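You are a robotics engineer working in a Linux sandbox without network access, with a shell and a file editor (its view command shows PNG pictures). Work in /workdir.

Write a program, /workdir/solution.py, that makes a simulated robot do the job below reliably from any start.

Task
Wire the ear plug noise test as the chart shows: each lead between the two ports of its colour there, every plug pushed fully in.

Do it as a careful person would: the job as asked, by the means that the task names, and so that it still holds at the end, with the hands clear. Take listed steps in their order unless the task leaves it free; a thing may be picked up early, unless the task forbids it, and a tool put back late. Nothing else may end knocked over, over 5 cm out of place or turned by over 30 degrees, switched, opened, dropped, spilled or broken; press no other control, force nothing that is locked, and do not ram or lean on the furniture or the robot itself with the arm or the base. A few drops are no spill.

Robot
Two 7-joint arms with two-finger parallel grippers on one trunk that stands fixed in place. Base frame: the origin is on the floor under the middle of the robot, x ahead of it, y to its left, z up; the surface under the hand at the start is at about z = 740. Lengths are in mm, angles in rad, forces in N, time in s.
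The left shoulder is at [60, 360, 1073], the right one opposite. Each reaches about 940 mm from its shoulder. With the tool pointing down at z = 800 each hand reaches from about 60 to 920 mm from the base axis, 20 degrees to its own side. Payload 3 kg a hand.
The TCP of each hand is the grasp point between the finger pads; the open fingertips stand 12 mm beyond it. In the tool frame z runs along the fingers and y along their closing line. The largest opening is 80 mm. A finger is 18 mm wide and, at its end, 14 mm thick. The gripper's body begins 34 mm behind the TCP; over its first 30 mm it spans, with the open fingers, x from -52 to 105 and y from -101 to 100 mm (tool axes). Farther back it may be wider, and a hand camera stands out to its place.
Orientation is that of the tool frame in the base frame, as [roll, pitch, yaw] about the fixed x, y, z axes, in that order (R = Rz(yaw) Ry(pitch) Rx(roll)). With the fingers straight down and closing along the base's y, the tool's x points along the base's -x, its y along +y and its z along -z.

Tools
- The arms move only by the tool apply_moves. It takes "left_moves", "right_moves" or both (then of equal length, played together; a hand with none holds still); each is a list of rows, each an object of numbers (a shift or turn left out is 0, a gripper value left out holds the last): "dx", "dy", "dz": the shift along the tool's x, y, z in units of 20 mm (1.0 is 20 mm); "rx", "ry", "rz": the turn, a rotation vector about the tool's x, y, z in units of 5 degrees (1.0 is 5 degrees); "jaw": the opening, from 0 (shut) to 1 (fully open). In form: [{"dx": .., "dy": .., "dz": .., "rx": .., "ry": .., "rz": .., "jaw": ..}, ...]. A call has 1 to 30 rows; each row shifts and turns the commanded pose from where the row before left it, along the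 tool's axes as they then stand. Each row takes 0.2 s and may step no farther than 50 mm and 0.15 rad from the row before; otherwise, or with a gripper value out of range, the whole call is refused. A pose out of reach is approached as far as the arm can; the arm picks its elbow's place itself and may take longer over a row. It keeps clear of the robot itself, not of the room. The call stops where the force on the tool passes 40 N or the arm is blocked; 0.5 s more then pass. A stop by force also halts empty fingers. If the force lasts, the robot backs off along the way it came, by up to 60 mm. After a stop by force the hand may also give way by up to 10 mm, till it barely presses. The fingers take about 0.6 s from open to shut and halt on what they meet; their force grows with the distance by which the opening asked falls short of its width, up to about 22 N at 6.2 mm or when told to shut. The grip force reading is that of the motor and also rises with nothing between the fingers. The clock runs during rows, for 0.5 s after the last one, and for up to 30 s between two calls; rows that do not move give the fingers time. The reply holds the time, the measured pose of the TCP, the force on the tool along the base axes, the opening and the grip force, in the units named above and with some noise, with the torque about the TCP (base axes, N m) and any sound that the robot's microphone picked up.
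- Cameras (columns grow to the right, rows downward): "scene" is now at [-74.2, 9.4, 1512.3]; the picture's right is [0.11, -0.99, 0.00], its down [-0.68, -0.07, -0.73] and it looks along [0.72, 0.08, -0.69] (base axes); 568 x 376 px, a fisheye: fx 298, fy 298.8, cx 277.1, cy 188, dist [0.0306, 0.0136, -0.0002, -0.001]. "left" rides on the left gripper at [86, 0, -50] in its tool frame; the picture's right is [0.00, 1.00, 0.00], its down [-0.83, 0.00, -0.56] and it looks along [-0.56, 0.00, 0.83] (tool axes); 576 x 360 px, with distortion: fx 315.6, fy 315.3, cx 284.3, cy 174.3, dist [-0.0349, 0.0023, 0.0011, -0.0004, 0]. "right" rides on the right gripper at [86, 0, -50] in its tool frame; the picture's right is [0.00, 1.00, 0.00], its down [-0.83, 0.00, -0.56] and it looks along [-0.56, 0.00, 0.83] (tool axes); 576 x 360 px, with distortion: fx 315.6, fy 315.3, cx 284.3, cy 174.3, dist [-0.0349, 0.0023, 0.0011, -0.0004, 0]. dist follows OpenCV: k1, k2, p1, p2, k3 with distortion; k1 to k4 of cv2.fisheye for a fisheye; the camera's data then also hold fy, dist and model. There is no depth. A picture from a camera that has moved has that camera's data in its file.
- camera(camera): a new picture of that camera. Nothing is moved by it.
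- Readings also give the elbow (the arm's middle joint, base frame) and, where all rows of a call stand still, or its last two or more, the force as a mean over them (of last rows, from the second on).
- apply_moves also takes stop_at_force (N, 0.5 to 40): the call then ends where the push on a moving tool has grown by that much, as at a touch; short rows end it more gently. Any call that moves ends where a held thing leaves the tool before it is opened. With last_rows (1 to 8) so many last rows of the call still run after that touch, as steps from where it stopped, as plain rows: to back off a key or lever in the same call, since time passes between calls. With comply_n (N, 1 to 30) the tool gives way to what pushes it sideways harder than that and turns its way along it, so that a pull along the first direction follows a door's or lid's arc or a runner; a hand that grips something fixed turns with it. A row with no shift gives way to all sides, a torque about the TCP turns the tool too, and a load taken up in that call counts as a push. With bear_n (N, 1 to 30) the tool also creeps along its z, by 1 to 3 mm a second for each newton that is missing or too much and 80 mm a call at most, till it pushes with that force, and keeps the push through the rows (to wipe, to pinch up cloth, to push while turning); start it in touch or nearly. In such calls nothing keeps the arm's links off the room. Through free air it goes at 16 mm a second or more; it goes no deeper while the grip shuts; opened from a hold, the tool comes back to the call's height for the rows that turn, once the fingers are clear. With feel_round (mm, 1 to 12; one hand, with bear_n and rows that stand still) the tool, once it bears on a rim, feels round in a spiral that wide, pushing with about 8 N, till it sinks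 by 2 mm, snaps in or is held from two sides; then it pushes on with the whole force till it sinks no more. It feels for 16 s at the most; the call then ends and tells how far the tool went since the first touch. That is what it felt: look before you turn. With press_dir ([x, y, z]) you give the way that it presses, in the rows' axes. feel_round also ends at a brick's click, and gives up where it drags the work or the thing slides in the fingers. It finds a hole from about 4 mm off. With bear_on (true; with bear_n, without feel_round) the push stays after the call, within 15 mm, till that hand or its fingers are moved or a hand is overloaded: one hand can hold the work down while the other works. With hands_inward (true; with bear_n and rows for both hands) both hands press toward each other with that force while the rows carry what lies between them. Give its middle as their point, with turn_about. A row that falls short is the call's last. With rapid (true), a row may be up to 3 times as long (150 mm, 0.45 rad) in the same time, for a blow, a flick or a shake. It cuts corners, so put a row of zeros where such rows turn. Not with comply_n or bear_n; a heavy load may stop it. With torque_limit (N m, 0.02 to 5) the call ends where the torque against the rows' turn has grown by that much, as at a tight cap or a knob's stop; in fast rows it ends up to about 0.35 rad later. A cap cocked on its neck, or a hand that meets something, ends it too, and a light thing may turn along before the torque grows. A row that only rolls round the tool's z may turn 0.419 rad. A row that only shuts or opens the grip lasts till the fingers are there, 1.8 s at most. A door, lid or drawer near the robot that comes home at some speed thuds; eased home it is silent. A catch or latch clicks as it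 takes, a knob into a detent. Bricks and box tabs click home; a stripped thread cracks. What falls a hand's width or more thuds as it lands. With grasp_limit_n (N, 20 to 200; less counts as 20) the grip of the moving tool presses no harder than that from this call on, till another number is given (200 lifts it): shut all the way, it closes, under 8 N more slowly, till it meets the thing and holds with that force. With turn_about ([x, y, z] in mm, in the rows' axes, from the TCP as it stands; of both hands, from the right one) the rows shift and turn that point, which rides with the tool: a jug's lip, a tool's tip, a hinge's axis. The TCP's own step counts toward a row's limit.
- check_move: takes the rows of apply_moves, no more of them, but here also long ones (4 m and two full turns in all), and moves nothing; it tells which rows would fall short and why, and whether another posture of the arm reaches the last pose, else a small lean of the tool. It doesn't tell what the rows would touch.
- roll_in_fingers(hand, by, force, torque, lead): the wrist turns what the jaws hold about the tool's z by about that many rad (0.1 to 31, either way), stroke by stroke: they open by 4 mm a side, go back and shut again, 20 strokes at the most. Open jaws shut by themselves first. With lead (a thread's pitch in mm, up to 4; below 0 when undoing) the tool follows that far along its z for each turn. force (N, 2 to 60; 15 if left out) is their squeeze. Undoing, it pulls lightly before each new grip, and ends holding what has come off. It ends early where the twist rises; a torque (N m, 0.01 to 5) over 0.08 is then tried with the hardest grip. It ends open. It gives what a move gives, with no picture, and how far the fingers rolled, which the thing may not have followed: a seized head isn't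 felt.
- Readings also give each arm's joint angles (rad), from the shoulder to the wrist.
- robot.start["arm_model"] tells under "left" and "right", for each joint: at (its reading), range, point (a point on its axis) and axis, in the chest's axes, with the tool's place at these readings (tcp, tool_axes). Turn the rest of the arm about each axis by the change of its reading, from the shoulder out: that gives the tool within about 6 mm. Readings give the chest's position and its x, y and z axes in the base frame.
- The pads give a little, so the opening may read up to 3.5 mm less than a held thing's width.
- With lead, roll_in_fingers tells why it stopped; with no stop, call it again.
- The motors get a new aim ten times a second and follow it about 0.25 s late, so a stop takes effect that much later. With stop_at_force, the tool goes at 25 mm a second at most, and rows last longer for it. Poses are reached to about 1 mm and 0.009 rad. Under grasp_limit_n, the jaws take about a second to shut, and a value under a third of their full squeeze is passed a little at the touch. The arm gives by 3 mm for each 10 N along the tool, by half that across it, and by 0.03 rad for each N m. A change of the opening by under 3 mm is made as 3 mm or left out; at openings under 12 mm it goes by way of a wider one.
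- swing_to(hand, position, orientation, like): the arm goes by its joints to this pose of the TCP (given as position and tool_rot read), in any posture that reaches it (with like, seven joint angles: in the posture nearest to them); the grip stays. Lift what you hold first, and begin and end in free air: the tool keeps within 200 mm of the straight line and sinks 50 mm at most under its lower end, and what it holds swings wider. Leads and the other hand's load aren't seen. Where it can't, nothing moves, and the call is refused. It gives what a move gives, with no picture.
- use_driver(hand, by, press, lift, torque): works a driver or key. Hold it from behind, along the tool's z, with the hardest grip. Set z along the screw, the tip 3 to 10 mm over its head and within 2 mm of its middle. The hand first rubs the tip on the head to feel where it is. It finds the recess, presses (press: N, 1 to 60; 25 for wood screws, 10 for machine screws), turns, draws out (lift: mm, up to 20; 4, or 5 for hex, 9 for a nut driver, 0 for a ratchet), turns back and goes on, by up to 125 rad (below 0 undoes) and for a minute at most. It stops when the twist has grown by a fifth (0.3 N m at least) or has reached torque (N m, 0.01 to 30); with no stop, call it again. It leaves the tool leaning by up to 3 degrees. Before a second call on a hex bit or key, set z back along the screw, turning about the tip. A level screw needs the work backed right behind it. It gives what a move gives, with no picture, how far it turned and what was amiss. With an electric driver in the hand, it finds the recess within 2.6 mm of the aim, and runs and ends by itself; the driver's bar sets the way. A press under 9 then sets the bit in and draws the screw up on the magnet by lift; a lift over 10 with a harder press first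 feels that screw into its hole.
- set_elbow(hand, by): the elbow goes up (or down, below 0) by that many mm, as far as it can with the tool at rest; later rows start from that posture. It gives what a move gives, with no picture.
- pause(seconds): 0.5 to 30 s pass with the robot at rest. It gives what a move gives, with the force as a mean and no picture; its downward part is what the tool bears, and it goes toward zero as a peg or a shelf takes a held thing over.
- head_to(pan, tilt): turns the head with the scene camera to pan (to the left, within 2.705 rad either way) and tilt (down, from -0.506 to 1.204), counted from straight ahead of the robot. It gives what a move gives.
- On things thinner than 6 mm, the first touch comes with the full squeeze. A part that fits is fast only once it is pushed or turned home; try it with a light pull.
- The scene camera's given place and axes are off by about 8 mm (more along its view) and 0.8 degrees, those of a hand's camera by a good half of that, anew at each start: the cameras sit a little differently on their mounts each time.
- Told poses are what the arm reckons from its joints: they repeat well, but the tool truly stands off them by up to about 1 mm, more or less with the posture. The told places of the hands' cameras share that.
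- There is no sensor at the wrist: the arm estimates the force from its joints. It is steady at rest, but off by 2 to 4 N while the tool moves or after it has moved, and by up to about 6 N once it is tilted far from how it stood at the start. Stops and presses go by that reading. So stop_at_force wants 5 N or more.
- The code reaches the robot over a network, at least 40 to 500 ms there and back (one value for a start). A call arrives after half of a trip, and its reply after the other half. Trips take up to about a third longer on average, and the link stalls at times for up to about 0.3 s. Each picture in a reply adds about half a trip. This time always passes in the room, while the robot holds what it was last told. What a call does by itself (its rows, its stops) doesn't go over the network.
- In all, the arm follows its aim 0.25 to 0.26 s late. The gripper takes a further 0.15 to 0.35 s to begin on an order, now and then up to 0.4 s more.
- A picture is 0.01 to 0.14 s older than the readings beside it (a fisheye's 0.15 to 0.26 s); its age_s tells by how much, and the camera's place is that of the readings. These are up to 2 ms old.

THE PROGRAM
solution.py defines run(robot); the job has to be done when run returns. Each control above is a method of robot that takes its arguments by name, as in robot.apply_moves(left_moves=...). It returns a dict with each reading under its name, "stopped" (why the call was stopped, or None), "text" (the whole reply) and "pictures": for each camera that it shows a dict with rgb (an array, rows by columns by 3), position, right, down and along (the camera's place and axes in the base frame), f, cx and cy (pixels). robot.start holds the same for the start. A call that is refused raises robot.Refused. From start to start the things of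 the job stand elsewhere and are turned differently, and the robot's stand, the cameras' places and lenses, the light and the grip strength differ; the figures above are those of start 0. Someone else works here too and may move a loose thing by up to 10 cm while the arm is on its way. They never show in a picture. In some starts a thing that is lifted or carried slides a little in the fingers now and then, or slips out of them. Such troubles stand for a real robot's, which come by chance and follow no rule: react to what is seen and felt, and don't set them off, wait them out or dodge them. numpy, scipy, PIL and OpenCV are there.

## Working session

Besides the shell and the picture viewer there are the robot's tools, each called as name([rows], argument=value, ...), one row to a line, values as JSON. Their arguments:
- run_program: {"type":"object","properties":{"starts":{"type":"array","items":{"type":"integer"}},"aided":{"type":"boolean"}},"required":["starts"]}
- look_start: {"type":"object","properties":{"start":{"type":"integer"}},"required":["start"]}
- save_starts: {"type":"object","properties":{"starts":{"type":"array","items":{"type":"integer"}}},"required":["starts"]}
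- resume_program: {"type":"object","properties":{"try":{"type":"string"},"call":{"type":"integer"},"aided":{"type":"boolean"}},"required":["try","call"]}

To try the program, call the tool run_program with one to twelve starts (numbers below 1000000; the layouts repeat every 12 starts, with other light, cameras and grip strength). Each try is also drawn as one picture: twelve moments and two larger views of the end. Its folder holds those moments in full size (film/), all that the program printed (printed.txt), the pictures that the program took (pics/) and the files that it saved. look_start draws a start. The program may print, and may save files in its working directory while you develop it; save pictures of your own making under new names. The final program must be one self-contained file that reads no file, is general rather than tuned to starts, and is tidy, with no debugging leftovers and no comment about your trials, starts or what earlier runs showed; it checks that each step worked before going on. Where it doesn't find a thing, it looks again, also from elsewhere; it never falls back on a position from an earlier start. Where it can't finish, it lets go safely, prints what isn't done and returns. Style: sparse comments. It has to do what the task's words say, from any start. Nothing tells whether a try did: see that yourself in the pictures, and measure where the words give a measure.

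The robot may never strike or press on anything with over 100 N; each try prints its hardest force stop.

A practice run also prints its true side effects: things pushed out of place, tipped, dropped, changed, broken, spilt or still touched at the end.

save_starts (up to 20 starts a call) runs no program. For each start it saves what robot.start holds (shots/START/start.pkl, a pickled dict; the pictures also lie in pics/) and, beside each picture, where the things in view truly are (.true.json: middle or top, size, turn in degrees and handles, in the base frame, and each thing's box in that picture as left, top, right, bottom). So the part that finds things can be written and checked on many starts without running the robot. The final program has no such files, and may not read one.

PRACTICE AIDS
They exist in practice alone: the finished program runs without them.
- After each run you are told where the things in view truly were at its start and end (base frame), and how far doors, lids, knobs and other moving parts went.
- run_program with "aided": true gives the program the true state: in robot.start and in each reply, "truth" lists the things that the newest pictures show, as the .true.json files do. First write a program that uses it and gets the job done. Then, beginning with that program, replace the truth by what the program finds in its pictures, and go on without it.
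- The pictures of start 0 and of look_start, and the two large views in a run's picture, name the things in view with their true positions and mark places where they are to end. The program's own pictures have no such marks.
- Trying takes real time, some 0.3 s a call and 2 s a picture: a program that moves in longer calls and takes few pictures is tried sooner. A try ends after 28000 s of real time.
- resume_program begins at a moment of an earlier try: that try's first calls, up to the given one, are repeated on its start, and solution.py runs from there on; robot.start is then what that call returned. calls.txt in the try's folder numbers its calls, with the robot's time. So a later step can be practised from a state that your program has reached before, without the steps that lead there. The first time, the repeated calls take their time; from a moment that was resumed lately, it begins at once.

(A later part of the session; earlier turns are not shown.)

View /tmp/m.png

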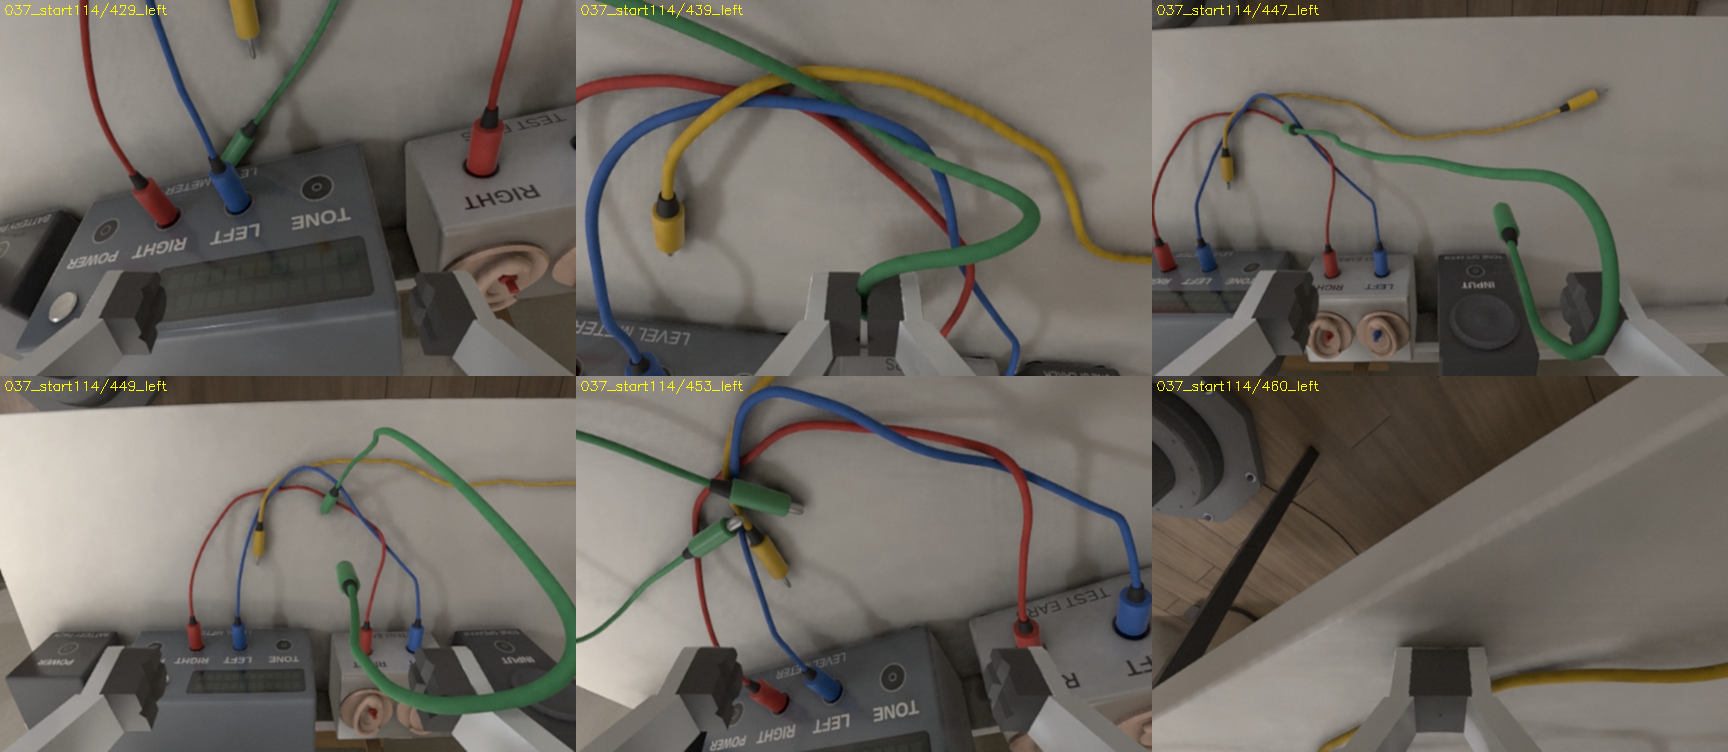

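```bash
cd /workdir; ls; wc -l src/*.py solution.py; ls runs | tail -20
```

```text
dev
log.txt
old
pics
runs
shots
solution.py
src
start0
   157 src/a_geom.py
    48 src/b_sock.py
   100 src/c_row.py
    93 src/d_bench.py
   281 src/e_map.py
    18 src/f_chart.py
   205 src/g_hand.py
   232 src/h_plan.py
   713 src/i_job.py
  1847 solution.py
  3694 total
032_start97
033_start97
034_start97
035_start97
036_start96
037_start108
037_start109
037_start110
037_start111
037_start112
037_start113
037_start114
037_start115
037_start116
037_start117
037_start118
037_start119
038_start116
039_start116
040_start116
```

```bash
cd /workdir; cat src/i_job.py
```

```text
ROUNDS = 40
MOST_SETBACKS = 8
MOST_SLIDE = 42.0
# How far to the left of a socket's place and how far above it the pin tries for the hole, in this order.
POKES = ((0, 0), (0, -2.5), (0, 2.5), (0, -5), *((side, lift) for lift in (-1.2, 1.2, -3.7) for side in (2.2, -2.2)), (0, 5), (0, -7.5))


class Job:
    def __init__(self, robot):
        self.robot, self.hand = robot, Hand(robot, "left")
        self.mount = np.zeros(6)
        self.bench = self.table = None
        self.failures, self.presses, self.hauls, self.tried = Counter(), Counter(), Counter(), defaultdict(list)
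        self.order, self.lost = [], None

    def picture(self, camera="left"):
        pic = self.robot.camera(camera=camera)["pictures"][camera]
        self.shots = getattr(self, 'shots', 0) + 1; log('  picture', self.shots, camera, quiet=True)  #DBG
        pic['n'] = self.shots  #DBG
        return View(pic, self.mount if camera == "left" else np.zeros(6))

    def clear_way(self, *poses):
        shares = np.linspace(0, 1, 12)
        for a, b in zip(poses, poses[1:]):
            degs = wrist_turn(a.deg) + shares * (wrist_turn(b.deg) - wrist_turn(a.deg))
            places = a.place + np.outer(shares, b.place - a.place)
            if clearance(self.bench, places, degs, a.tilt + shares * (b.tilt - a.tilt), 80).min() < 25:
                return False
        return True

    def pass_to(self, goal, opening=None):
        """Takes the empty hand to a pose, over the devices if the straight way isn't clear."""
        here, way = self.hand.pose, []
        if here.place[2] < TABLE + 100:
            here = shifted(here, UP * (TABLE + 100 - here.place[2]))
            self.hand.go(here)
        if not self.clear_way(here, goal):
            way = [p._replace(place=at_height(p.place, max(p.place[2], TABLE + 200))) for p in (here, goal)]
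        self.hand.go(*way, goal, opening=opening)

    def free_air(self, pose):
        place = self.bench.point(self.bench.left(pose.place), max(self.bench.out(pose.place), 165), TABLE + 230)
        return drawn_in(Pose(place, pose.deg, min(pose.tilt, 20.0)))

    def swing_over(self, goal, rolled=False):
        """Takes the empty hand up into free air and from there to a pose in a fresh posture."""
        hand = self.hand
        if hand.place[2] < TABLE + 200:
            up = hand.pose._replace(place=at_height(hand.place, max(hand.place[2], TABLE + 115)))
            with suppress(Setback):
                hand.go(up, self.free_air(up))
        if not (hand.place[2] > TABLE + 135 and hand.swing(goal, rolled)):
            self.pass_to(goal)

    def travel(self, goal, opening=None):
        try:
            self.pass_to(goal, opening)
        except Setback:
            log('  STALL in travel')  #DBG
            self.swing_over(self.free_air(goal))
            self.pass_to(goal, opening)

    def look(self, pose, opening=None):
        self.travel(drawn_in(pose), opening)
        return self.picture()

    def find_leads(self):
        Hand(self.robot, "right").go(Pose(np.array([220.0, -380.0, TABLE + 440]), 0.0, 0.0))
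        self.hand.go(Pose(np.array([400.0, 380.0, TABLE + 410]), 0.0, 0.0))
        for pan, tilt in ((0.2, 0.8), (0.0, 0.9), (0.5, 0.8), (-0.4, 0.8)):
            self.robot.head_to(pan=pan, tilt=tilt)
            self.robot.pause(seconds=0.5)
            layout = rough_layout(self.picture("scene"))
            if layout:
                self.bench = Bench(layout[0] + 100 * heading(layout[1]), layout[1])
                return
        raise Setback("the leads were not found")

    def overview(self, out=170, shift=0):
        """Three pictures from above the leads."""
        bench, views, lefts = self.bench, [], np.array([-220, 0, 220]) + shift
        for left in lefts[::-1] if bench.left(self.hand.place) > 0 else lefts:
            self.swing_over(drawn_in(Pose(bench.point(left, out, TABLE + 280), bench.deg, -12.0)))
            views.append(self.picture())
        return views

    def rings(self, view, least):
        found = find_rings(view, self.bench.middle, self.bench.deg, 440, 130, TABLE + SOCKET_HEIGHT)
        return [(view, pixel) for pixel, likeness, score in found if likeness > 0.8 and score > least]

    def find_row(self):
        """Lays the row's line through the sockets, seen from above or else from nearer by; gives the pictures from above."""
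        bench, views = self.bench, self.overview()
        sightings = [s for view in views for s in self.rings(view, 0.45)]
        for (back, z), left in product(((165, 165), (115, 185), (215, 150)), (-130, 20, 170)):
            if len(sightings) < 4:
                with suppress(Setback):
                    sightings += self.rings(self.look_into(left, bench.deg, back, z), 0.45)
        if len(sightings) < 4:
            raise Setback("the devices were not found")
        log('row', len(sightings), bench.out(sighted(sightings)))  #DBG
        bench.middle = bench.point(0, np.median(bench.out(sighted(sightings))), TABLE)
        return views

    def look_into(self, left, deg, back, z):
        return self.look(Pose(self.bench.point(left, 0, TABLE + z) - back * heading(deg), deg, 25.0), 80)

    def find_sockets(self, views):
        """Places the devices; the same sightings tell how the camera sits on the hand."""
        bench, count = self.bench, len(self.bench.sockets)
        close, sightings = [], [s for view in views for s in self.rings(view, 0.72)]
        for swing, back, z in ((20, 125, 125), (-12, 150, 150), (5, 110, 110)):
            for i, left in enumerate(np.linspace(285, -285, 6) * np.sign(bench.left(self.hand.place))):
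                with suppress(Setback):
                    close.append(self.look_into(left, bench.deg + swing * (-1) ** i, back, z))
                    sightings = self.rings(close[-1], 0.72) + sightings
            level(sightings, self.mount)
            for _ in range(3):
                groups = sorted(gather(sightings), key=lambda g: -len(g[0]))[:count]
                groups.sort(key=lambda g: -bench.left(g[1]))
                places = adjust(groups, self.mount) if len(groups) > 5 else []
            log('sockets', [len(g[0]) for g in groups], 'mount', self.mount.round(5).tolist())  #DBG
            if len(places) == count and self.place_devices(dict(zip(bench.sockets, places)), close):
                return bench.align()
        raise Setback("not all sockets were found")

    def find_again(self, device):
        """Looks round the place of a device that was moved for its free sockets."""
        bench, views = self.bench, []
        free = [s for s in device.sockets if not s.filled]
        known = [s.place for s in bench.sockets if s.device is not device]
        for side, swing in ((0, 0), (-70, 20), (70, -20), (-130, 0), (130, 0), (0, 30), (0, -30)):
            views.append(self.look_into(bench.left(device.face) + side, bench.deg + swing, 165, 165))
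            groups = [g for g in gather([s for view in views for s in self.rings(view, 0.65)])
                      if np.linalg.norm(np.subtract(known, g[1]), axis=1).min() > 15
                      and np.linalg.norm(g[1] - device.face) < device.width / 2 + 110]
            if len(views) > 2 and len(groups) == len(free):
                places = adjust(sorted(groups, key=lambda g: -bench.left(g[1])))
                if self.place_devices(dict(zip(free, places)), views):
                    return
        # Cables may hide some of the sockets; those that show are taken for the nearest known ones.
        near = {s: g for s, g in product(free, groups) if np.linalg.norm(g[1] - s.place) < 25}
        if near and self.place_devices(dict(zip(near, adjust(list(near.values())))), views):
            return
        raise Setback(f"the {device.name} was not found again")

    def place_devices(self, places, views):
        poses = {}
        for device in {s.device for s in places}:
            sockets = [s for s in device.sockets if s in places]
            found, offsets = np.array([places[s] for s in sockets]), np.array([s.offset for s in sockets], float)
            if len(sockets) > 1:
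                deg = bearing(found[0] - found[-1]) - 90
            else:
                middle = found[0] - offsets[0] * heading(self.bench.deg + 90)
                deg = face_bearing(views, middle, device.width, self.bench.deg)
            faces = found - np.outer(offsets, heading(deg + 90))
            if np.abs(faces - faces.mean(0)).max() > 2.5 or abs(faces[0, 2] - TABLE - SOCKET_HEIGHT) > 3:
                return False
            poses[device] = faces.mean(0), deg
        for device, pose in poses.items():
            device.face, device.deg = pose
            log(' ', device.name, device.face, '%.1f' % device.deg)  #DBG
        return True

    def find_colours(self):
        for left, z, tilt in ((-20, 270, 52.0), (60, 290, 48.0), (-90, 290, 48.0), (0, 330, 42.0)):
            colours = read_chart(self.look(Pose(self.bench.point(left, 130, TABLE + z), self.bench.deg, tilt), 80), self.bench)
            if colours:
                for socket, colour in zip(self.bench.sockets, colours):
                    socket.colour = colour
                return
        raise Setback("the chart could not be read")

    def back_up(self, device):
        """Slides a device against the rail behind the row, so that it can't give way to a plug.

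        The fingertips push by turns at its outermost free sockets until it stands firm twice in a row."""
        hand, bench, inward = self.hand, self.bench, heading(self.bench.deg)
        free = [s for s in device.sockets if not s.filled]
        ends = sorted({free[0], free[-1]}, key=lambda s: -bench.out(s.place))
        touches = [Pose(at_height(s.place - 15 * inward, TABLE + 49), bench.deg, 45.0) for s in ends]
        depths, firm, away = np.zeros(len(ends)), 0, 70 * UP - 45 * inward
        self.swing_over(shifted(touches[0], 170 * UP - 110 * inward), rolled=bench.left(device.face) < 0)
        self.travel(shifted(touches[0], away), 22)
        for stroke in range(12):
            i, back = stroke % len(ends), depths.min() - 11
            start = shifted(touches[i], back * inward)
            hand.go(shifted(start, 12 * UP), start, step=30)
            hand.feel((min(depths[i] + 20, MOST_SLIDE) - back) * inward, 21 + 5 * firm, step=1.1)
            depth = (hand.place - touches[i].place) @ inward
            log('  push back', ends[i].name, 'by %.1f' % depth, bool(hand.reply['stopped']))  #DBG
            firm, depths[i] = (firm + 1) * (depth < depths[i] + 2), depth
            hand.go(shifted(start, 12 * UP), step=20)
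            if firm == 2:
                break
        hand.go(shifted(hand.pose, away))

    def prepare(self):
        self.find_leads()
        self.find_sockets(self.find_row())
        self.find_colours()
        for device in sorted(self.bench.devices, key=lambda d: -d.height):
            with suppress(Setback):
                self.back_up(device)
        self.find_sockets(self.overview())

    def survey(self, **where):
        bench, views = self.bench, self.overview(**where)
        self.inspect(views)
        self.table = TableMap(bench, views)
        if bench.limits is None and self.table.plugs:
            bench.limits = self.table.limits()
            log('limits', bench.limits)  #DBG

    def sight(self, view, socket):
        """How far from its known place a picture shows an empty socket, or None if it shows none there."""
        deg = socket.device.deg
        for pixel, likeness, _ in find_rings(view, socket.place, deg, 14, 22, socket.place[2]):
            off = view.on_plane(pixel, socket.place, heading(deg))[0] - socket.place
            log('  ring off left %.2f up %.2f like %.2f score %.2f' % (off @ heading(deg + 90), off[2], likeness, _))  #DBG
            if likeness > 0.75 and np.linalg.norm(off) < 4:
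                return off
        return None

    def inspect(self, views):
        """Checks that the plugs that were put in are still there, and how deep."""
        for socket in [s for s in self.bench.sockets if s.filled]:
            fits = [fit_seated(v, socket) for v in views if v.shows(socket.out(BODY), 15)]
            (off, score), empty = max(fits, key=lambda f: f[1], default=(np.zeros(3), 0)), False
            log('  inspect', socket.name, off, '%.2f' % score)  #DBG
            for side in (40, -40):
                if score < 0.42 or off[0] > 0.5:
                    with suppress(Setback):
                        above = socket.out(75) - side * heading(socket.device.deg + 90) + 135 * UP
                        view = self.look(Pose(above, socket.device.deg, 0.0))
                        off, score = fit_seated(view, socket)
                        empty = (score < 0.42 or off[0] > socket.kind.pin) and (empty or self.sight(view, socket) is not None)
                        log('  inspect closer', socket.name, off, '%.2f' % score, empty)  #DBG
            if empty or score < 0.3 and not socket.home:
                socket.filled = socket.home = socket.snapped = False
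            elif score > 0.3:
                socket.home, socket.plug_off = socket.home and off[0] < (3 if socket.snapped else 1.2), off

    def socket_for(self, plug):
        """The socket on the plug's own side, unless the other one spares dragging the lead's far end."""
        free, mate = [s for s in self.bench.pair(plug.colour) if not s.filled], self.table.mate(plug)
        if not mate:
            return min(free, key=lambda s: np.linalg.norm(s.place - plug.middle))
        own = free[int(self.bench.left(plug.middle) < self.bench.left(mate.middle))]
        return min(free, key=lambda s: strain(s, mate) + np.linalg.norm(s.place - own.place) / 75)

    def plan(self, plug):
        """A grip on the plug, or else a pinch to move it to a better place, or None."""
        table, tried, earlier = self.table, self.tried[plug.colour], self.order[:self.order.index(plug.colour)]
        goal = self.socket_for(plug).out(120)
        if earlier:
            return plan_fetch(table, table.with_arches(earlier), plug, goal, tried)
        grip = plan_grip(table, plug)
        if grip is not None and not self.hand.can_reach(grip.pose):
            grip = None
        if grip is not None and not times_tried(grip.pose.place, tried, 4):
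            return grip
        return plan_fetch(table, table, plug, goal, tried) or grip

    def covers(self, colour):
        return sum(self.table.lies_on(top, colour) for top in {p.colour for p in self.table.plugs} - {colour})

    def turn(self, colour):
        """Leads are wired one at a time: those of the row's middle first, and of equals the innermost and uppermost.

        One that hangs over the edge can't wait; the row's first socket comes last, as its lead would cover the far plugs."""
        sockets, pair = self.bench.sockets, self.bench.pair(colour)
        free, at_end = [s for s in pair if not s.filled], sockets[0] in pair or sockets[-1] in pair
< truncated lines 277-445 >
...eel((low - hand.place[2]) * UP, 8, step=5)

    def put_down(self, plug, grip):
        """Lays a held plug on the table, on a free spot if there is one."""
        lay, cost = plan_lay(self.table, plug, grip, self.hand.place, [])
        pose = lay if cost < 6 else grip.pose
        back = shifted(self.hand.pose, -30 * heading(self.hand.pose.deg) * (self.bench.out(self.hand.place) < 100))
        with suppress(Setback):
            self.carry([back] + self.lane(shifted(back, 30 * UP), shifted(pose, 70 * UP), plug.colour), plug.colour)
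        self.lower()

    @staticmethod
    def seat_pose(socket, behind=GRIP_BACK, tilt=GRIP_TILT):
        """The hand's pose at which a plug that it holds so far behind the nose is home."""
        return Pose(socket.out(behind) + (fingertip_drop(tilt) - socket.kind.radius) * UP, socket.device.deg, tilt)

    def aim_at(self, socket, seat):
        """Looks at the socket past the held plug; gives the seat pose that makes up for how the plug is held."""
        hand, radius = self.hand, socket.kind.radius
        inward, left, slip, off = heading(seat.deg), heading(seat.deg + 90), None, None
        for side in (0, 16, -16):
            hand.go(shifted(seat, 30 * UP - 80 * inward + side * left), step=15)
            view, usual = self.picture(), hand.place - seat.place + socket.out(BODY)
            rear, score = fit_held(view, socket.colour, usual, seat.deg, radius)
            shown = np.array([inward, left, UP]) @ (rear - usual) - 0.4 * UP
            log('  held', shown, '%.2f' % score)  #DBG
            if slip is None and score > 0.35 and -18 < shown[0] < 13 and -3.5 < shown[2] < 6.5:
                slip = shown
            if off is None:
                off = self.sight(view, socket)
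            if slip is not None and off is not None:
                break
        if slip is None:
            raise Setback(f"the {socket.colour} plug has slipped in the fingers")
        slip[0] = np.interp(slip[0], (-18, -4.5, 2, 13), (-13.5, 0, 0, 7.7))  # depth is seen poorly
        place = seat.place - slip @ np.array([inward, left, UP]) + (0 if off is None else off)
        # A rear end that sits high was lifted by its cable while the nose lay on the table.
        return Pose(place, seat.deg, seat.tilt + np.degrees(max(slip[2], 0) / BODY))

    def find_hole(self, socket, seat):
        """Feels for the hole with the pin, which ends a few mm deep in it; gives the seat pose for that hole."""
        hand, snaps, inward, left = self.hand, self.hand.snaps, heading(seat.deg), heading(seat.deg + 90)
        hand.tow([shifted(seat, -(socket.kind.pin + 14) * inward)])
        for side, lift in POKES:
            mouth = shifted(seat, side * left + lift * UP - socket.kind.pin * inward)
            hand.settle(shifted(mouth, -5 * inward))
            touched = hand.feel(min(13, socket.kind.pin + 6.5 - self.short(socket, seat)) * inward, 6, step=1)
            depth = (hand.place - mouth.place) @ inward
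            log('  poke', side, lift, 'depth %.1f side %.1f up %.1f' % (depth, (hand.place - mouth.place) @ left, (hand.place - mouth.place)[2]))  #DBG
            if touched and depth < 5 and hand.snaps == snaps:
                hand.feel(7 * inward, 9, step=1)
                touched = (hand.place - mouth.place) @ inward < min(depth + 1.8, 5)
                log('  again depth %.1f' % ((hand.place - mouth.place) @ inward), touched, 'F', np.array([inward, left, UP]) @ hand.read('contact_force'))  #DBG
            if not touched or depth >= 5 or hand.snaps > snaps:
                return shifted(seat, side * left)
            hand.go(shifted(mouth, -5 * inward))
        self.lost = socket.device
        raise Setback(f"the {socket.colour} plug missed the {socket.name} socket")

    @staticmethod
    def short(socket, seat):
        """How far short of a seat pose the hand has to stop, to keep off the device's face."""
        nearest = stand_off(seat.tilt) if socket.device.height > 100 else 15
        return max(nearest - (socket.place - seat.place) @ heading(seat.deg), 0)

    def push(self, socket, seat, snaps):
        """Pushes the held plug on until one more snap is heard, it stands firm or the hand may go no farther.

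        The hand gives way to side forces, but keeps the plug level till it is deep enough to be guided,
        and rocks a plug that sticks. Gives how far the plug then stands out."""
        hand, inward, short = self.hand, heading(seat.deg), self.short(socket, seat)
        across, end, pushes = np.array([heading(seat.deg + 90), UP]), MOST_SLIDE if short < 2 else -short, [30, 26, 22]
        for _ in range(45):
            beyond, force = (hand.place - seat.place) @ inward, hand.read("contact_force")
            log('  push', np.array([inward, heading(seat.deg + 90), UP]) @ (hand.place - seat.place), hand.reply.get('heard') or '', 'F', np.array([inward, heading(seat.deg + 90), UP]) @ force)  #DBG
            if hand.snaps > snaps or beyond > end - 0.7 or not pushes:
                break
            load, off = -force @ inward, across @ (hand.place - seat.place)
            play = np.array([2.5, np.interp(socket.kind.pin + min(beyond, 0), (9, 21), (0.5, 4))])
            give = np.clip(off + across @ force / 5, -play, play) - off
            hand.feel(np.clip(min((pushes[-1] - load) / 4, end - beyond), 0.2, 3) * inward + give @ across, 30, step=4)
            if hand.snaps == snaps and load > pushes[-1] - 4 and (hand.place - seat.place) @ inward < beyond + 0.5:
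                pushes.pop()
                if beyond < -1:
                    log('  rock')  #DBG
                    hand.rock(socket.place)
        proud = (seat.place - hand.place) @ inward
        hand.feel(hand.place - hand.pose.place + 0.5 * inward, 30, step=4)
        log('  pushed', socket.name, 'snap' * (hand.snaps > snaps), 'slid %.1f short %.1f' % (-proud, short), 'F', np.array([inward, heading(seat.deg + 90), UP]) @ hand.read('contact_force'))  #DBG
        if proud < -5 and not all(s.filled for s in socket.device.sockets):
            self.lost = socket.device
        socket.snapped |= hand.snaps > snaps
        return proud

    def new_grip(self, socket, proud, side, turn):
        """The pose for gripping a plug that stands out, and therefore droops, and the seat pose for that grip."""
        place, deg, tilt = self.seat_pose(socket)
        seat = Pose(place + side * heading(deg + 90) - 1.5 * UP, deg + turn, tilt)
        droop = min(0.7 * (BODY + proud) / max(socket.kind.pin - proud, 1), 5)
        return shifted(seat, -(proud + 2) * heading(seat.deg) - droop * UP), seat

    def leave(self, socket):
        hand, inward = self.hand, heading(self.hand.pose.deg)
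        hand.grip(2 * socket.kind.radius + 11)
        hand.go(shifted(hand.pose, 28 * UP - 18 * inward), shifted(hand.pose, 70 * UP - 45 * inward), step=15)
        self.picture()  #DBG

    def push_home(self, socket, seat, snaps):
        """Seats a plug that has entered its socket, taking a new grip on it if the first one doesn't do."""
        hand, width = self.hand, 2 * socket.kind.radius
        socket.filled = True
        proud = self.push(socket, seat, snaps)
        if not socket.snapped and proud > 1:
            pose, seat = self.new_grip(socket, proud, (hand.place - socket.place) @ heading(seat.deg + 90), 0)
            hand.grip(width + 9)
            hand.settle(pose)
            log('  new grip %.1f' % proud); self.picture()  #DBG
            self.take(width, socket.colour)
            self.push(socket, seat, snaps)
        socket.home = socket.snapped
        self.leave(socket)

    def plug_in(self, plug, socket, grip, back):
        """Takes the plug between the fingers to its socket, first drawing it `back`."""
        hand, seat = self.hand, self.seat_pose(socket, grip.overhang + BODY + RELIEF, grip.pose.tilt)
        log('  grip', plug.colour, self.bench.left(grip.pose.place).round(), self.bench.out(grip.pose.place).round(), '%.0f' % grip.pose.deg, 'skew %.0f tilt %d behind %d' % (wrap(grip.pose.deg - plug.deg), grip.pose.tilt, grip.overhang + 40), '->', socket.name, 'back %.0f' % np.linalg.norm(back))  #DBG
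        self.take(grip.width, plug.colour)
        snaps = hand.snaps
        try:
            free = shifted(hand.pose, 6 * UP + back)
            way = self.lane(shifted(free, 74 * UP), shifted(seat, 45 * UP - 80 * heading(seat.deg)), plug.colour)
            self.carry([free] + way, plug.colour)
            seat = self.aim_at(socket, seat)
            if self.short(socket, seat) > 0.7 * socket.kind.pin:
                raise Setback(f"the {plug.colour} plug sits too far back in the fingers")
            seat = self.find_hole(socket, seat)
        except Setback as e:  #DBG
            log('  trouble with plug in hand:', e); self.picture()  #DBG
            if hand.opening > 1:  #DBG
                self.put_down(plug, grip)  #DBG
            raise  #DBG
        except Setback:
            if hand.opening > 1:
                self.put_down(plug, grip)
            raise
        self.push_home(socket, seat, snaps)

    def press_in(self, socket):
        """Goes back to a plug that stands out, and pushes it home and its device against the rail."""
        hand, width, (pose, seat) = self.hand, 2 * socket.kind.radius, self.new_grip(socket, *socket.plug_off)
        inward = heading(seat.deg)
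        log('  press in', socket.name, socket.plug_off)  #DBG
        self.travel(shifted(pose, 70 * UP - 45 * inward), width + 11)
        hand.settle(shifted(pose, 28 * UP - 18 * inward))
        if hand.feel(18 * inward - 28 * UP, 8, step=3):
            raise Setback(f"the fingers met something at the {socket.name} socket")
        snaps = hand.snaps
        self.take(width, socket.colour)
        # A plug that was home already makes no sound; the next pictures tell.
        socket.home = self.push(socket, seat, snaps) < 4 or socket.snapped
        self.leave(socket)

    def let_go(self):
        """Opens the fingers a little, lifts them off whatever they were at, and opens them wide to shed any cable."""
        hand = self.hand
        if hand.opening < 15:
            hand.grip(hand.opening + 10)
        back = -heading(self.bench.deg) * np.clip(70 - self.bench.out(hand.place), 0, 40)
        hand.go(shifted(hand.pose, 0.15 * back + 25 * UP), shifted(hand.pose, back + 55 * UP), step=15)
        hand.grip(80)

    def move(self, plug, hold):
        socket = self.socket_for(plug)
        self.reach_down(hold.pose, hold.opening)
        if not hold.lay:
            self.plug_in(plug, socket, hold, draw_back(self.table, plug))
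            return
        self.failures[socket] += 1
        self.fetch(plug, hold)
        if hold.regrip:
            self.regrip(hold.regrip.pose)
            self.plug_in(plug, socket, hold.regrip, 0)
        else:
            self.let_go()

    def step(self):
        """Does the next thing that the pictures call for; tells whether there was any."""
        for socket in self.bench.sockets:
            if socket.filled and not socket.home and self.presses[socket] < 5:
                self.presses[socket] += 1
                self.press_in(socket)
                return True
        for colour in PIGMENTS:
            spot = self.table.hangs_at(colour)
            if spot is not None and anchor(self.bench, colour) is not None and self.hauls[colour] < 6:
                self.hauls[colour] += 1
                self.haul_in(colour, spot)
                return True
        choice = self.choose()
        if choice is None:
            return False
        (plug, hold), socket = choice, self.socket_for(choice[0])
        try:
            plug, hold = self.look_closer(plug, hold)
            self.move(plug, hold)
        except Setback:
            self.failures[socket] += 3
            raise
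        finally:
            self.tried[plug.colour].append(hold.pose.place)
        return True

    def recover(self, device):
        """Finds a device that has moved, and sets it against the rail again if it came forward."""
        before = [self.bench.out(s.place) for s in device.sockets]
        self.find_again(device)
        if np.max([self.bench.out(s.place) for s in device.sockets] - np.array(before)) > 3:
            self.back_up(device)
            self.find_again(device)

    def work(self):
        try:
            self.prepare()
        except Setback as trouble:
            print("Setback:", trouble)
            self.prepare()
        elsewhere, idle, setbacks = ({}, {"out": 215, "shift": 60}, {"out": 120, "shift": -60}), 0, 0
        for _ in range(ROUNDS):
            try:
                if self.lost:
                    device, self.lost = self.lost, None
                    self.recover(device)
                self.survey(**elsewhere[idle])
                dump(self, 'survey')  #DBG
                if all(s.home for s in self.bench.sockets):
                    return
                idle, setbacks = 0 if self.step() else idle + 1, 0
                if idle == len(elsewhere):
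                    return
            except Setback as trouble:
                print("Setback:", trouble)
                log('SETBACK', trouble); self.picture()  #DBG
                with suppress(Setback):
                    self.let_go()
                setbacks += 1
                if setbacks == MOST_SETBACKS:
                    break
        self.swing_over(self.free_air(self.hand.pose))


def run(robot):
    job = Job(robot)
    try:
        job.work()
    except Setback as trouble:
        print("Gave up:", trouble)
    missing = [s.name for s in job.bench.sockets if not s.home] if job.bench else ["any socket"]
    print("Not done: no plug is seated in " + ", ".join(missing) if missing else "All eight plugs are seated.")
def dump(job, tag, M=None):  #DBG
    M = M or job.table; im = np.zeros(M.points.shape, np.float32)  #DBG
    for i, v in enumerate(M.sources): im[M.source == i] = v.sample(v.rgb, M.points[M.source == i])  #DBG
    im[M.gap_aloft == 0] = 200  #DBG
    im = np.ascontiguousarray(np.clip(im, 0, 255).astype(np.uint8)); I = lambda p: tuple(int(round(x)) for x in M.cell(p))  #DBG
    for p in M.plugs:  #DBG
        cv2.arrowedLine(im, I(p.middle), I(p.middle + 50 * heading(p.deg)), (255, 255, 255), 1)  #DBG
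        for q in p.cable[::3]: cv2.circle(im, I(q), 1, (255, 255, 255), -1)  #DBG
    job.dumps = getattr(job, 'dumps', 0) + 1; name = 'map%02d_%s' % (job.dumps, tag); cv2.putText(im, name, (90, 30), 0, 0.7, (255, 0, 255), 2)  #DBG
    cv2.imwrite(name + '.jpg', im[:340, 80:1000, ::-1]); log('MAP', name, 'clock', job.hand.reply['clock'])  #DBG
    import pickle; b = job.bench; pickle.dump(dict(middle=b.middle, deg=b.deg, devices=[(d.face, d.deg) for d in b.devices], sockets=[(s.colour, s.filled, s.home) for s in b.sockets], views=[v.pic['n'] for v in M.sources], limits=b.limits, tried=dict(job.tried), order=job.order, mount=job.mount), open(name + '.pkl', 'wb'))  #DBG
```

```bash
cd /workdir; sed -n 275,447p src/i_job.py
```

```text
        sockets, pair = self.bench.sockets, self.bench.pair(colour)
        free, at_end = [s for s in pair if not s.filled], sockets[0] in pair or sockets[-1] in pair
        depth = self.bench.out(self.table.lead(colour)).mean() + 50 * self.covers(colour)
        return self.table.hangs_at(colour) is None, free == sockets[:1], len(free), at_end, [colour] != self.order[:1], depth

    def effort(self, plug, hold):
        """Ranks the holds on a lead's two plugs: the one that is harder to get at goes first, before it is pushed about."""
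        bench, socket, mate = self.bench, self.socket_for(plug), self.table.mate(plug)
        cost = self.failures[socket] + 12 * (socket is bench.sockets[0]) + 15 * (not plug.score and bench.margin(plug.middle) < 0)
        if hold.lay:
            cost += hold.cost / 4 + bench.out(plug.middle) / 50 - 4
        if mate and mate.score:
            cost += 10 * np.clip(1 - bench.margin(mate.middle) / 30, 0, 2)
        if mate and (hold.regrip or not hold.lay):
            cost += strain(socket, mate) + 6 * (bench.out(mate.middle) < 70)
        return cost

    def choose(self):
        """The plug to go on with and what to do with it; first come those that the next lead would shut in."""
        table = self.table
        log('options', [(p.colour[0], round(float(self.bench.left(p.middle))), round(float(self.bench.out(p.middle))), round(p.deg), int(self.covers(p.colour)), int(table.enclosed(p))) for p in table.plugs])  #DBG
        self.order = sorted({p.colour for p in table.plugs}, key=self.turn)
        for colour in list(self.order):
            options = [(p, self.plan(p)) for p in table.plugs if p.colour == colour]
            options = [option for option in options if option[1] is not None]
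            if options:
                best, later = min(options, key=lambda option: self.effort(*option)), table.without(colour).with_arches([colour])
                fetching = best[1].lay and not best[1].regrip
                for plug in sorted(table.plugs, key=lambda p: self.covers(p.colour)) if table.hangs_at(colour) is None else []:
                    waits = plug.colour == colour or fetching and table.lies_on(colour, plug.colour)
                    if not waits and len(self.tried[plug.colour]) < 5 and shut_in(table, later, plug):
                        hold = self.plan(plug)
                        if hold is not None:
                            return plug, hold
                return best
            self.order.append(self.order.pop(0))
        return None

    def look_closer(self, plug, hold):
        """Looks down on the plug and on where the fingers are to go; gives the plug and the hold on it anew."""
        pose = hold.pose
        spot = (plug.middle + 2 * pose.place) / 3
        for height in range(110, 260, 15):
            above = Pose(at_height(spot + (80 - 0.55 * height) * heading(pose.deg), TABLE + height), pose.deg, 10.0)
            if clearance(self.bench, *above, 80) > 25:
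                break
        close = TableMap(self.bench, self.table.views, self.look(above, 80))
        dump(self, 'close', close)  #DBG
        near = [p for p in close.plugs if p.colour == plug.colour and p.score
                and np.linalg.norm(p.middle - plug.middle) < (12 if plug.score else 60)]
        if near:
            self.table, plug = close, near[0]
        # A plug that is half hidden or lies askew can still be moved by its cable.
        fresh = self.plan(plug if near else plug._replace(score=0))
        if fresh is None or not near and close.at(close.gaps[plug.colour], fresh.pose.place) > 3:
            raise Setback(f"the {plug.colour} lead can't be taken where it was meant to be")
        return plug, fresh

    def reach_down(self, pose, opening):
        """Brings the open fingers down to a pose, feeling for the table and for what lies on it."""
        hand = self.hand
        height = next((h for h in range(45, 200, 15) if clearance(self.bench, pose.place + h * UP, *pose[1:], 80) > 25), 200)
        self.travel(shifted(pose, max(height, 90) * UP), opening)
        hand.go(shifted(pose, height * UP))
        if not hand.feel((22 - height) * UP, 9, step=10):
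            hand.settle(shifted(pose, 20 * UP))
            hand.feel(-22.5 * UP, 6, step=3, ease=9.6)
        log('  down: off', hand.place - pose.place)  #DBG
        if hand.place[2] > pose.place[2] + 2.6:
            raise Setback("the fingers met something above the table")
        if pose.place[2] > TABLE + fingertip_drop(pose.tilt) + 1:
            hand.settle(pose._replace(place=at_height(pose.place, max(pose.place[2], hand.place[2] + 0.5))))

    def carry(self, way, colour, slack=CABLE_LENGTH - 65):
        """Follows poses with a lead in hand, cutting corners that its plugged end would not allow."""
        fixed, last, poses = anchor(self.bench, colour), self.hand.pose, []
        for pose in way:
            parts = int(np.linalg.norm(pose.place - last.place) / 25) + 1
            for f in np.arange(1, parts + 1) / parts:
                place = last.place + f * (pose.place - last.place)
                if fixed is not None:
                    tether = max(slack, np.linalg.norm(self.hand.place - fixed))
                    flat = at_height(place - fixed, 0)
                    allowed = np.sqrt(max(tether**2 - (place[2] - fixed[2]) ** 2, 1))
                    place = place - flat * max(0, 1 - allowed / (np.linalg.norm(flat) + 1e-6))
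                poses.append(Pose(place, wrist_turn(last.deg) + f * (wrist_turn(pose.deg) - wrist_turn(last.deg)),
                                  last.tilt + f * (pose.tilt - last.tilt)))
            last = pose
        self.hand.tow(poses + way[-1:])

    def lane(self, start, goal, colour):
        """Poses from `start` to `goal` that keep off the faces and go round the leads already in place."""
        bench = self.bench
        ends = bench.left(start.place), bench.left(goal.place)
        passed = sum(s.filled and s.colour != colour and min(ends) < bench.left(s.place) < max(ends) for s in bench.sockets)
        least = (180 if passed else 125) + max(bench.out(d.face) for d in bench.devices)
        way = [p._replace(place=bench.point(bench.left(p.place), max(least, bench.out(p.place)), p.place[2])) for p in (start, goal)]
        fixed = anchor(bench, colour)
        if fixed is not None and passed > 2 and abs(ends[0] - bench.left(fixed)) > 130:
            wide = bench.left(fixed) + np.clip(ends[0] - bench.left(fixed), -130, 130)
            way.insert(1, start._replace(place=bench.point(wide, 310, start.place[2])))
        return [start, *way, goal]

    def take(self, width, colour):
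        if not -3.6 < self.hand.grip(0) - width < 0.8:
            raise Setback(f"the {colour} lead is not in the fingers")

    def fetch(self, plug, pinch):
        """Lifts a plug and lays it where it can be gripped for its socket; the fingers end loose around it."""
        hand, bench, lay, overhang = self.hand, self.bench, pinch.lay, max(pinch.overhang, 0)
        d = lay.deg + 180 * (not pinch.forward); q = lay.place + (pinch.overhang + 25) * heading(d); log('  lay', plug.colour, 'at (%.0f, %.0f, %.0f)' % (bench.left(q), bench.out(q), wrap(d)), 'regrip' * bool(pinch.regrip))  #DBG
        log('  pinch', bench.left(pinch.pose.place).round(), bench.out(pinch.pose.place).round(), 'deg %.0f tilt %d open %.0f over %d fwd %s cost %.1f' % (pinch.pose[1:] + pinch[2:6]))  #DBG
        self.take(pinch.width, plug.colour)
        if pinch.regrip:
            lay = lay._replace(place=at_height(lay.place, pinch.pose.place[2] + 1.5))
        hanging = overhang + RELIEF + BODY + self.socket_for(plug).kind.pin
        height = min(35 + hanging * (0.45 + overhang / 250), 150)
        if anchor(bench, plug.colour) is not None:
            height = min(height, 0.6 * (CABLE_LENGTH - overhang - 65))
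        ahead = heading(lay.deg + 180 * (not pinch.forward)) * (0.45 * overhang + 10)
        way = self.lane(shifted(hand.pose, height * UP), shifted(lay, ahead + height * UP), plug.colour)
        # A cable that is let go close to the table springs up between the fingers and catches on them.
        rise = (pinch.overhang >= 0) * (12 + overhang / 4)
        try:
            self.carry(way + [shifted(lay, 0.25 * ahead + max(22, rise + 8) * UP)], plug.colour, CABLE_LENGTH - overhang - 55)
        except Setback:
            self.lower()
            raise
        self.picture()  #DBG
        hand.feel(lay.place + rise * UP - hand.pose.place, 8, step=5)
        hand.grip(pinch.width + 10)

    def haul_in(self, colour, spot):
        """Takes a lead just below the table's edge, over which its free end hangs, and swings that end up onto the table."""
        hand, bench, fixed = self.hand, self.bench, anchor(self.bench, colour)
        deg = bench.deg + 90 * (bench.margin(spot + heading(bench.deg)) < bench.margin(spot) + 0.5)
        above = Pose(at_height(spot, TABLE + 30), deg, 10.0)
        self.travel(shifted(above, 70 * UP), 70)
        self.picture()  #DBG
        for beyond in range(16 + 5 * (self.hauls[colour] % 3), 56, 7):
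            hand.go(shifted(above, -beyond * heading(deg)))
            if not hand.feel(-60 * UP, 7, step=5):
                break
        log('  haul', colour, bench.left(spot).round(), 'beyond', beyond, 'z', hand.place[2] - TABLE); self.picture()  #DBG
        if hand.place[2] > TABLE - 10 or hand.grip(0) < 1:
            raise Setback(f"the {colour} lead was not caught at the table's edge")
        side, root = (1 if bench.left(fixed) < 50 else -1), bench.left(fixed)
        top = Pose(bench.point(root + 120 * side, 90, TABLE + 220), bench.deg - 70 * side, 0.0)
        down = Pose(bench.point(root + 90 * side, 195, TABLE + 60), top.deg, 0.0)
        self.carry([shifted(hand.pose, 250 * UP), top], colour, 0)  #DBG
        self.picture(); self.picture('scene'); self.carry([down], colour, 0); self.picture(); self.picture('scene')  #DBG
        return self.let_go()  #DBG
        self.carry([shifted(hand.pose, 250 * UP), top, down], colour, 0)
        self.let_go()

    def regrip(self, pose):
        """Leans the loose fingers into the grip for a socket, with the plug lying between them."""
        hand = self.hand
        hand.go(shifted(pose, 3 * UP), step=4)
        hand.feel(-5.5 * UP, 6, step=1)
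        log('  regrip: off', hand.place - pose.place); self.picture()  #DBG
        if hand.place[2] > pose.place[2] + 2.6:
            raise Setback("the fingers met something above the table")

    def lower(self):
        """Brings what the fingers hold down to the table where they are."""
        hand = self.hand
        low = next((z for z in np.arange(TABLE + (21 if hand.opening > 6 else 45), hand.place[2], 5)
                    if clearance(self.bench, at_height(hand.place, z), *hand.pose[1:], 30) > 4), hand.place[2])
        if low < hand.place[2] - 3:
            hand.feel((low - hand.place[2]) * UP, 8, step=5)

    def put_down(self, plug, grip):
```

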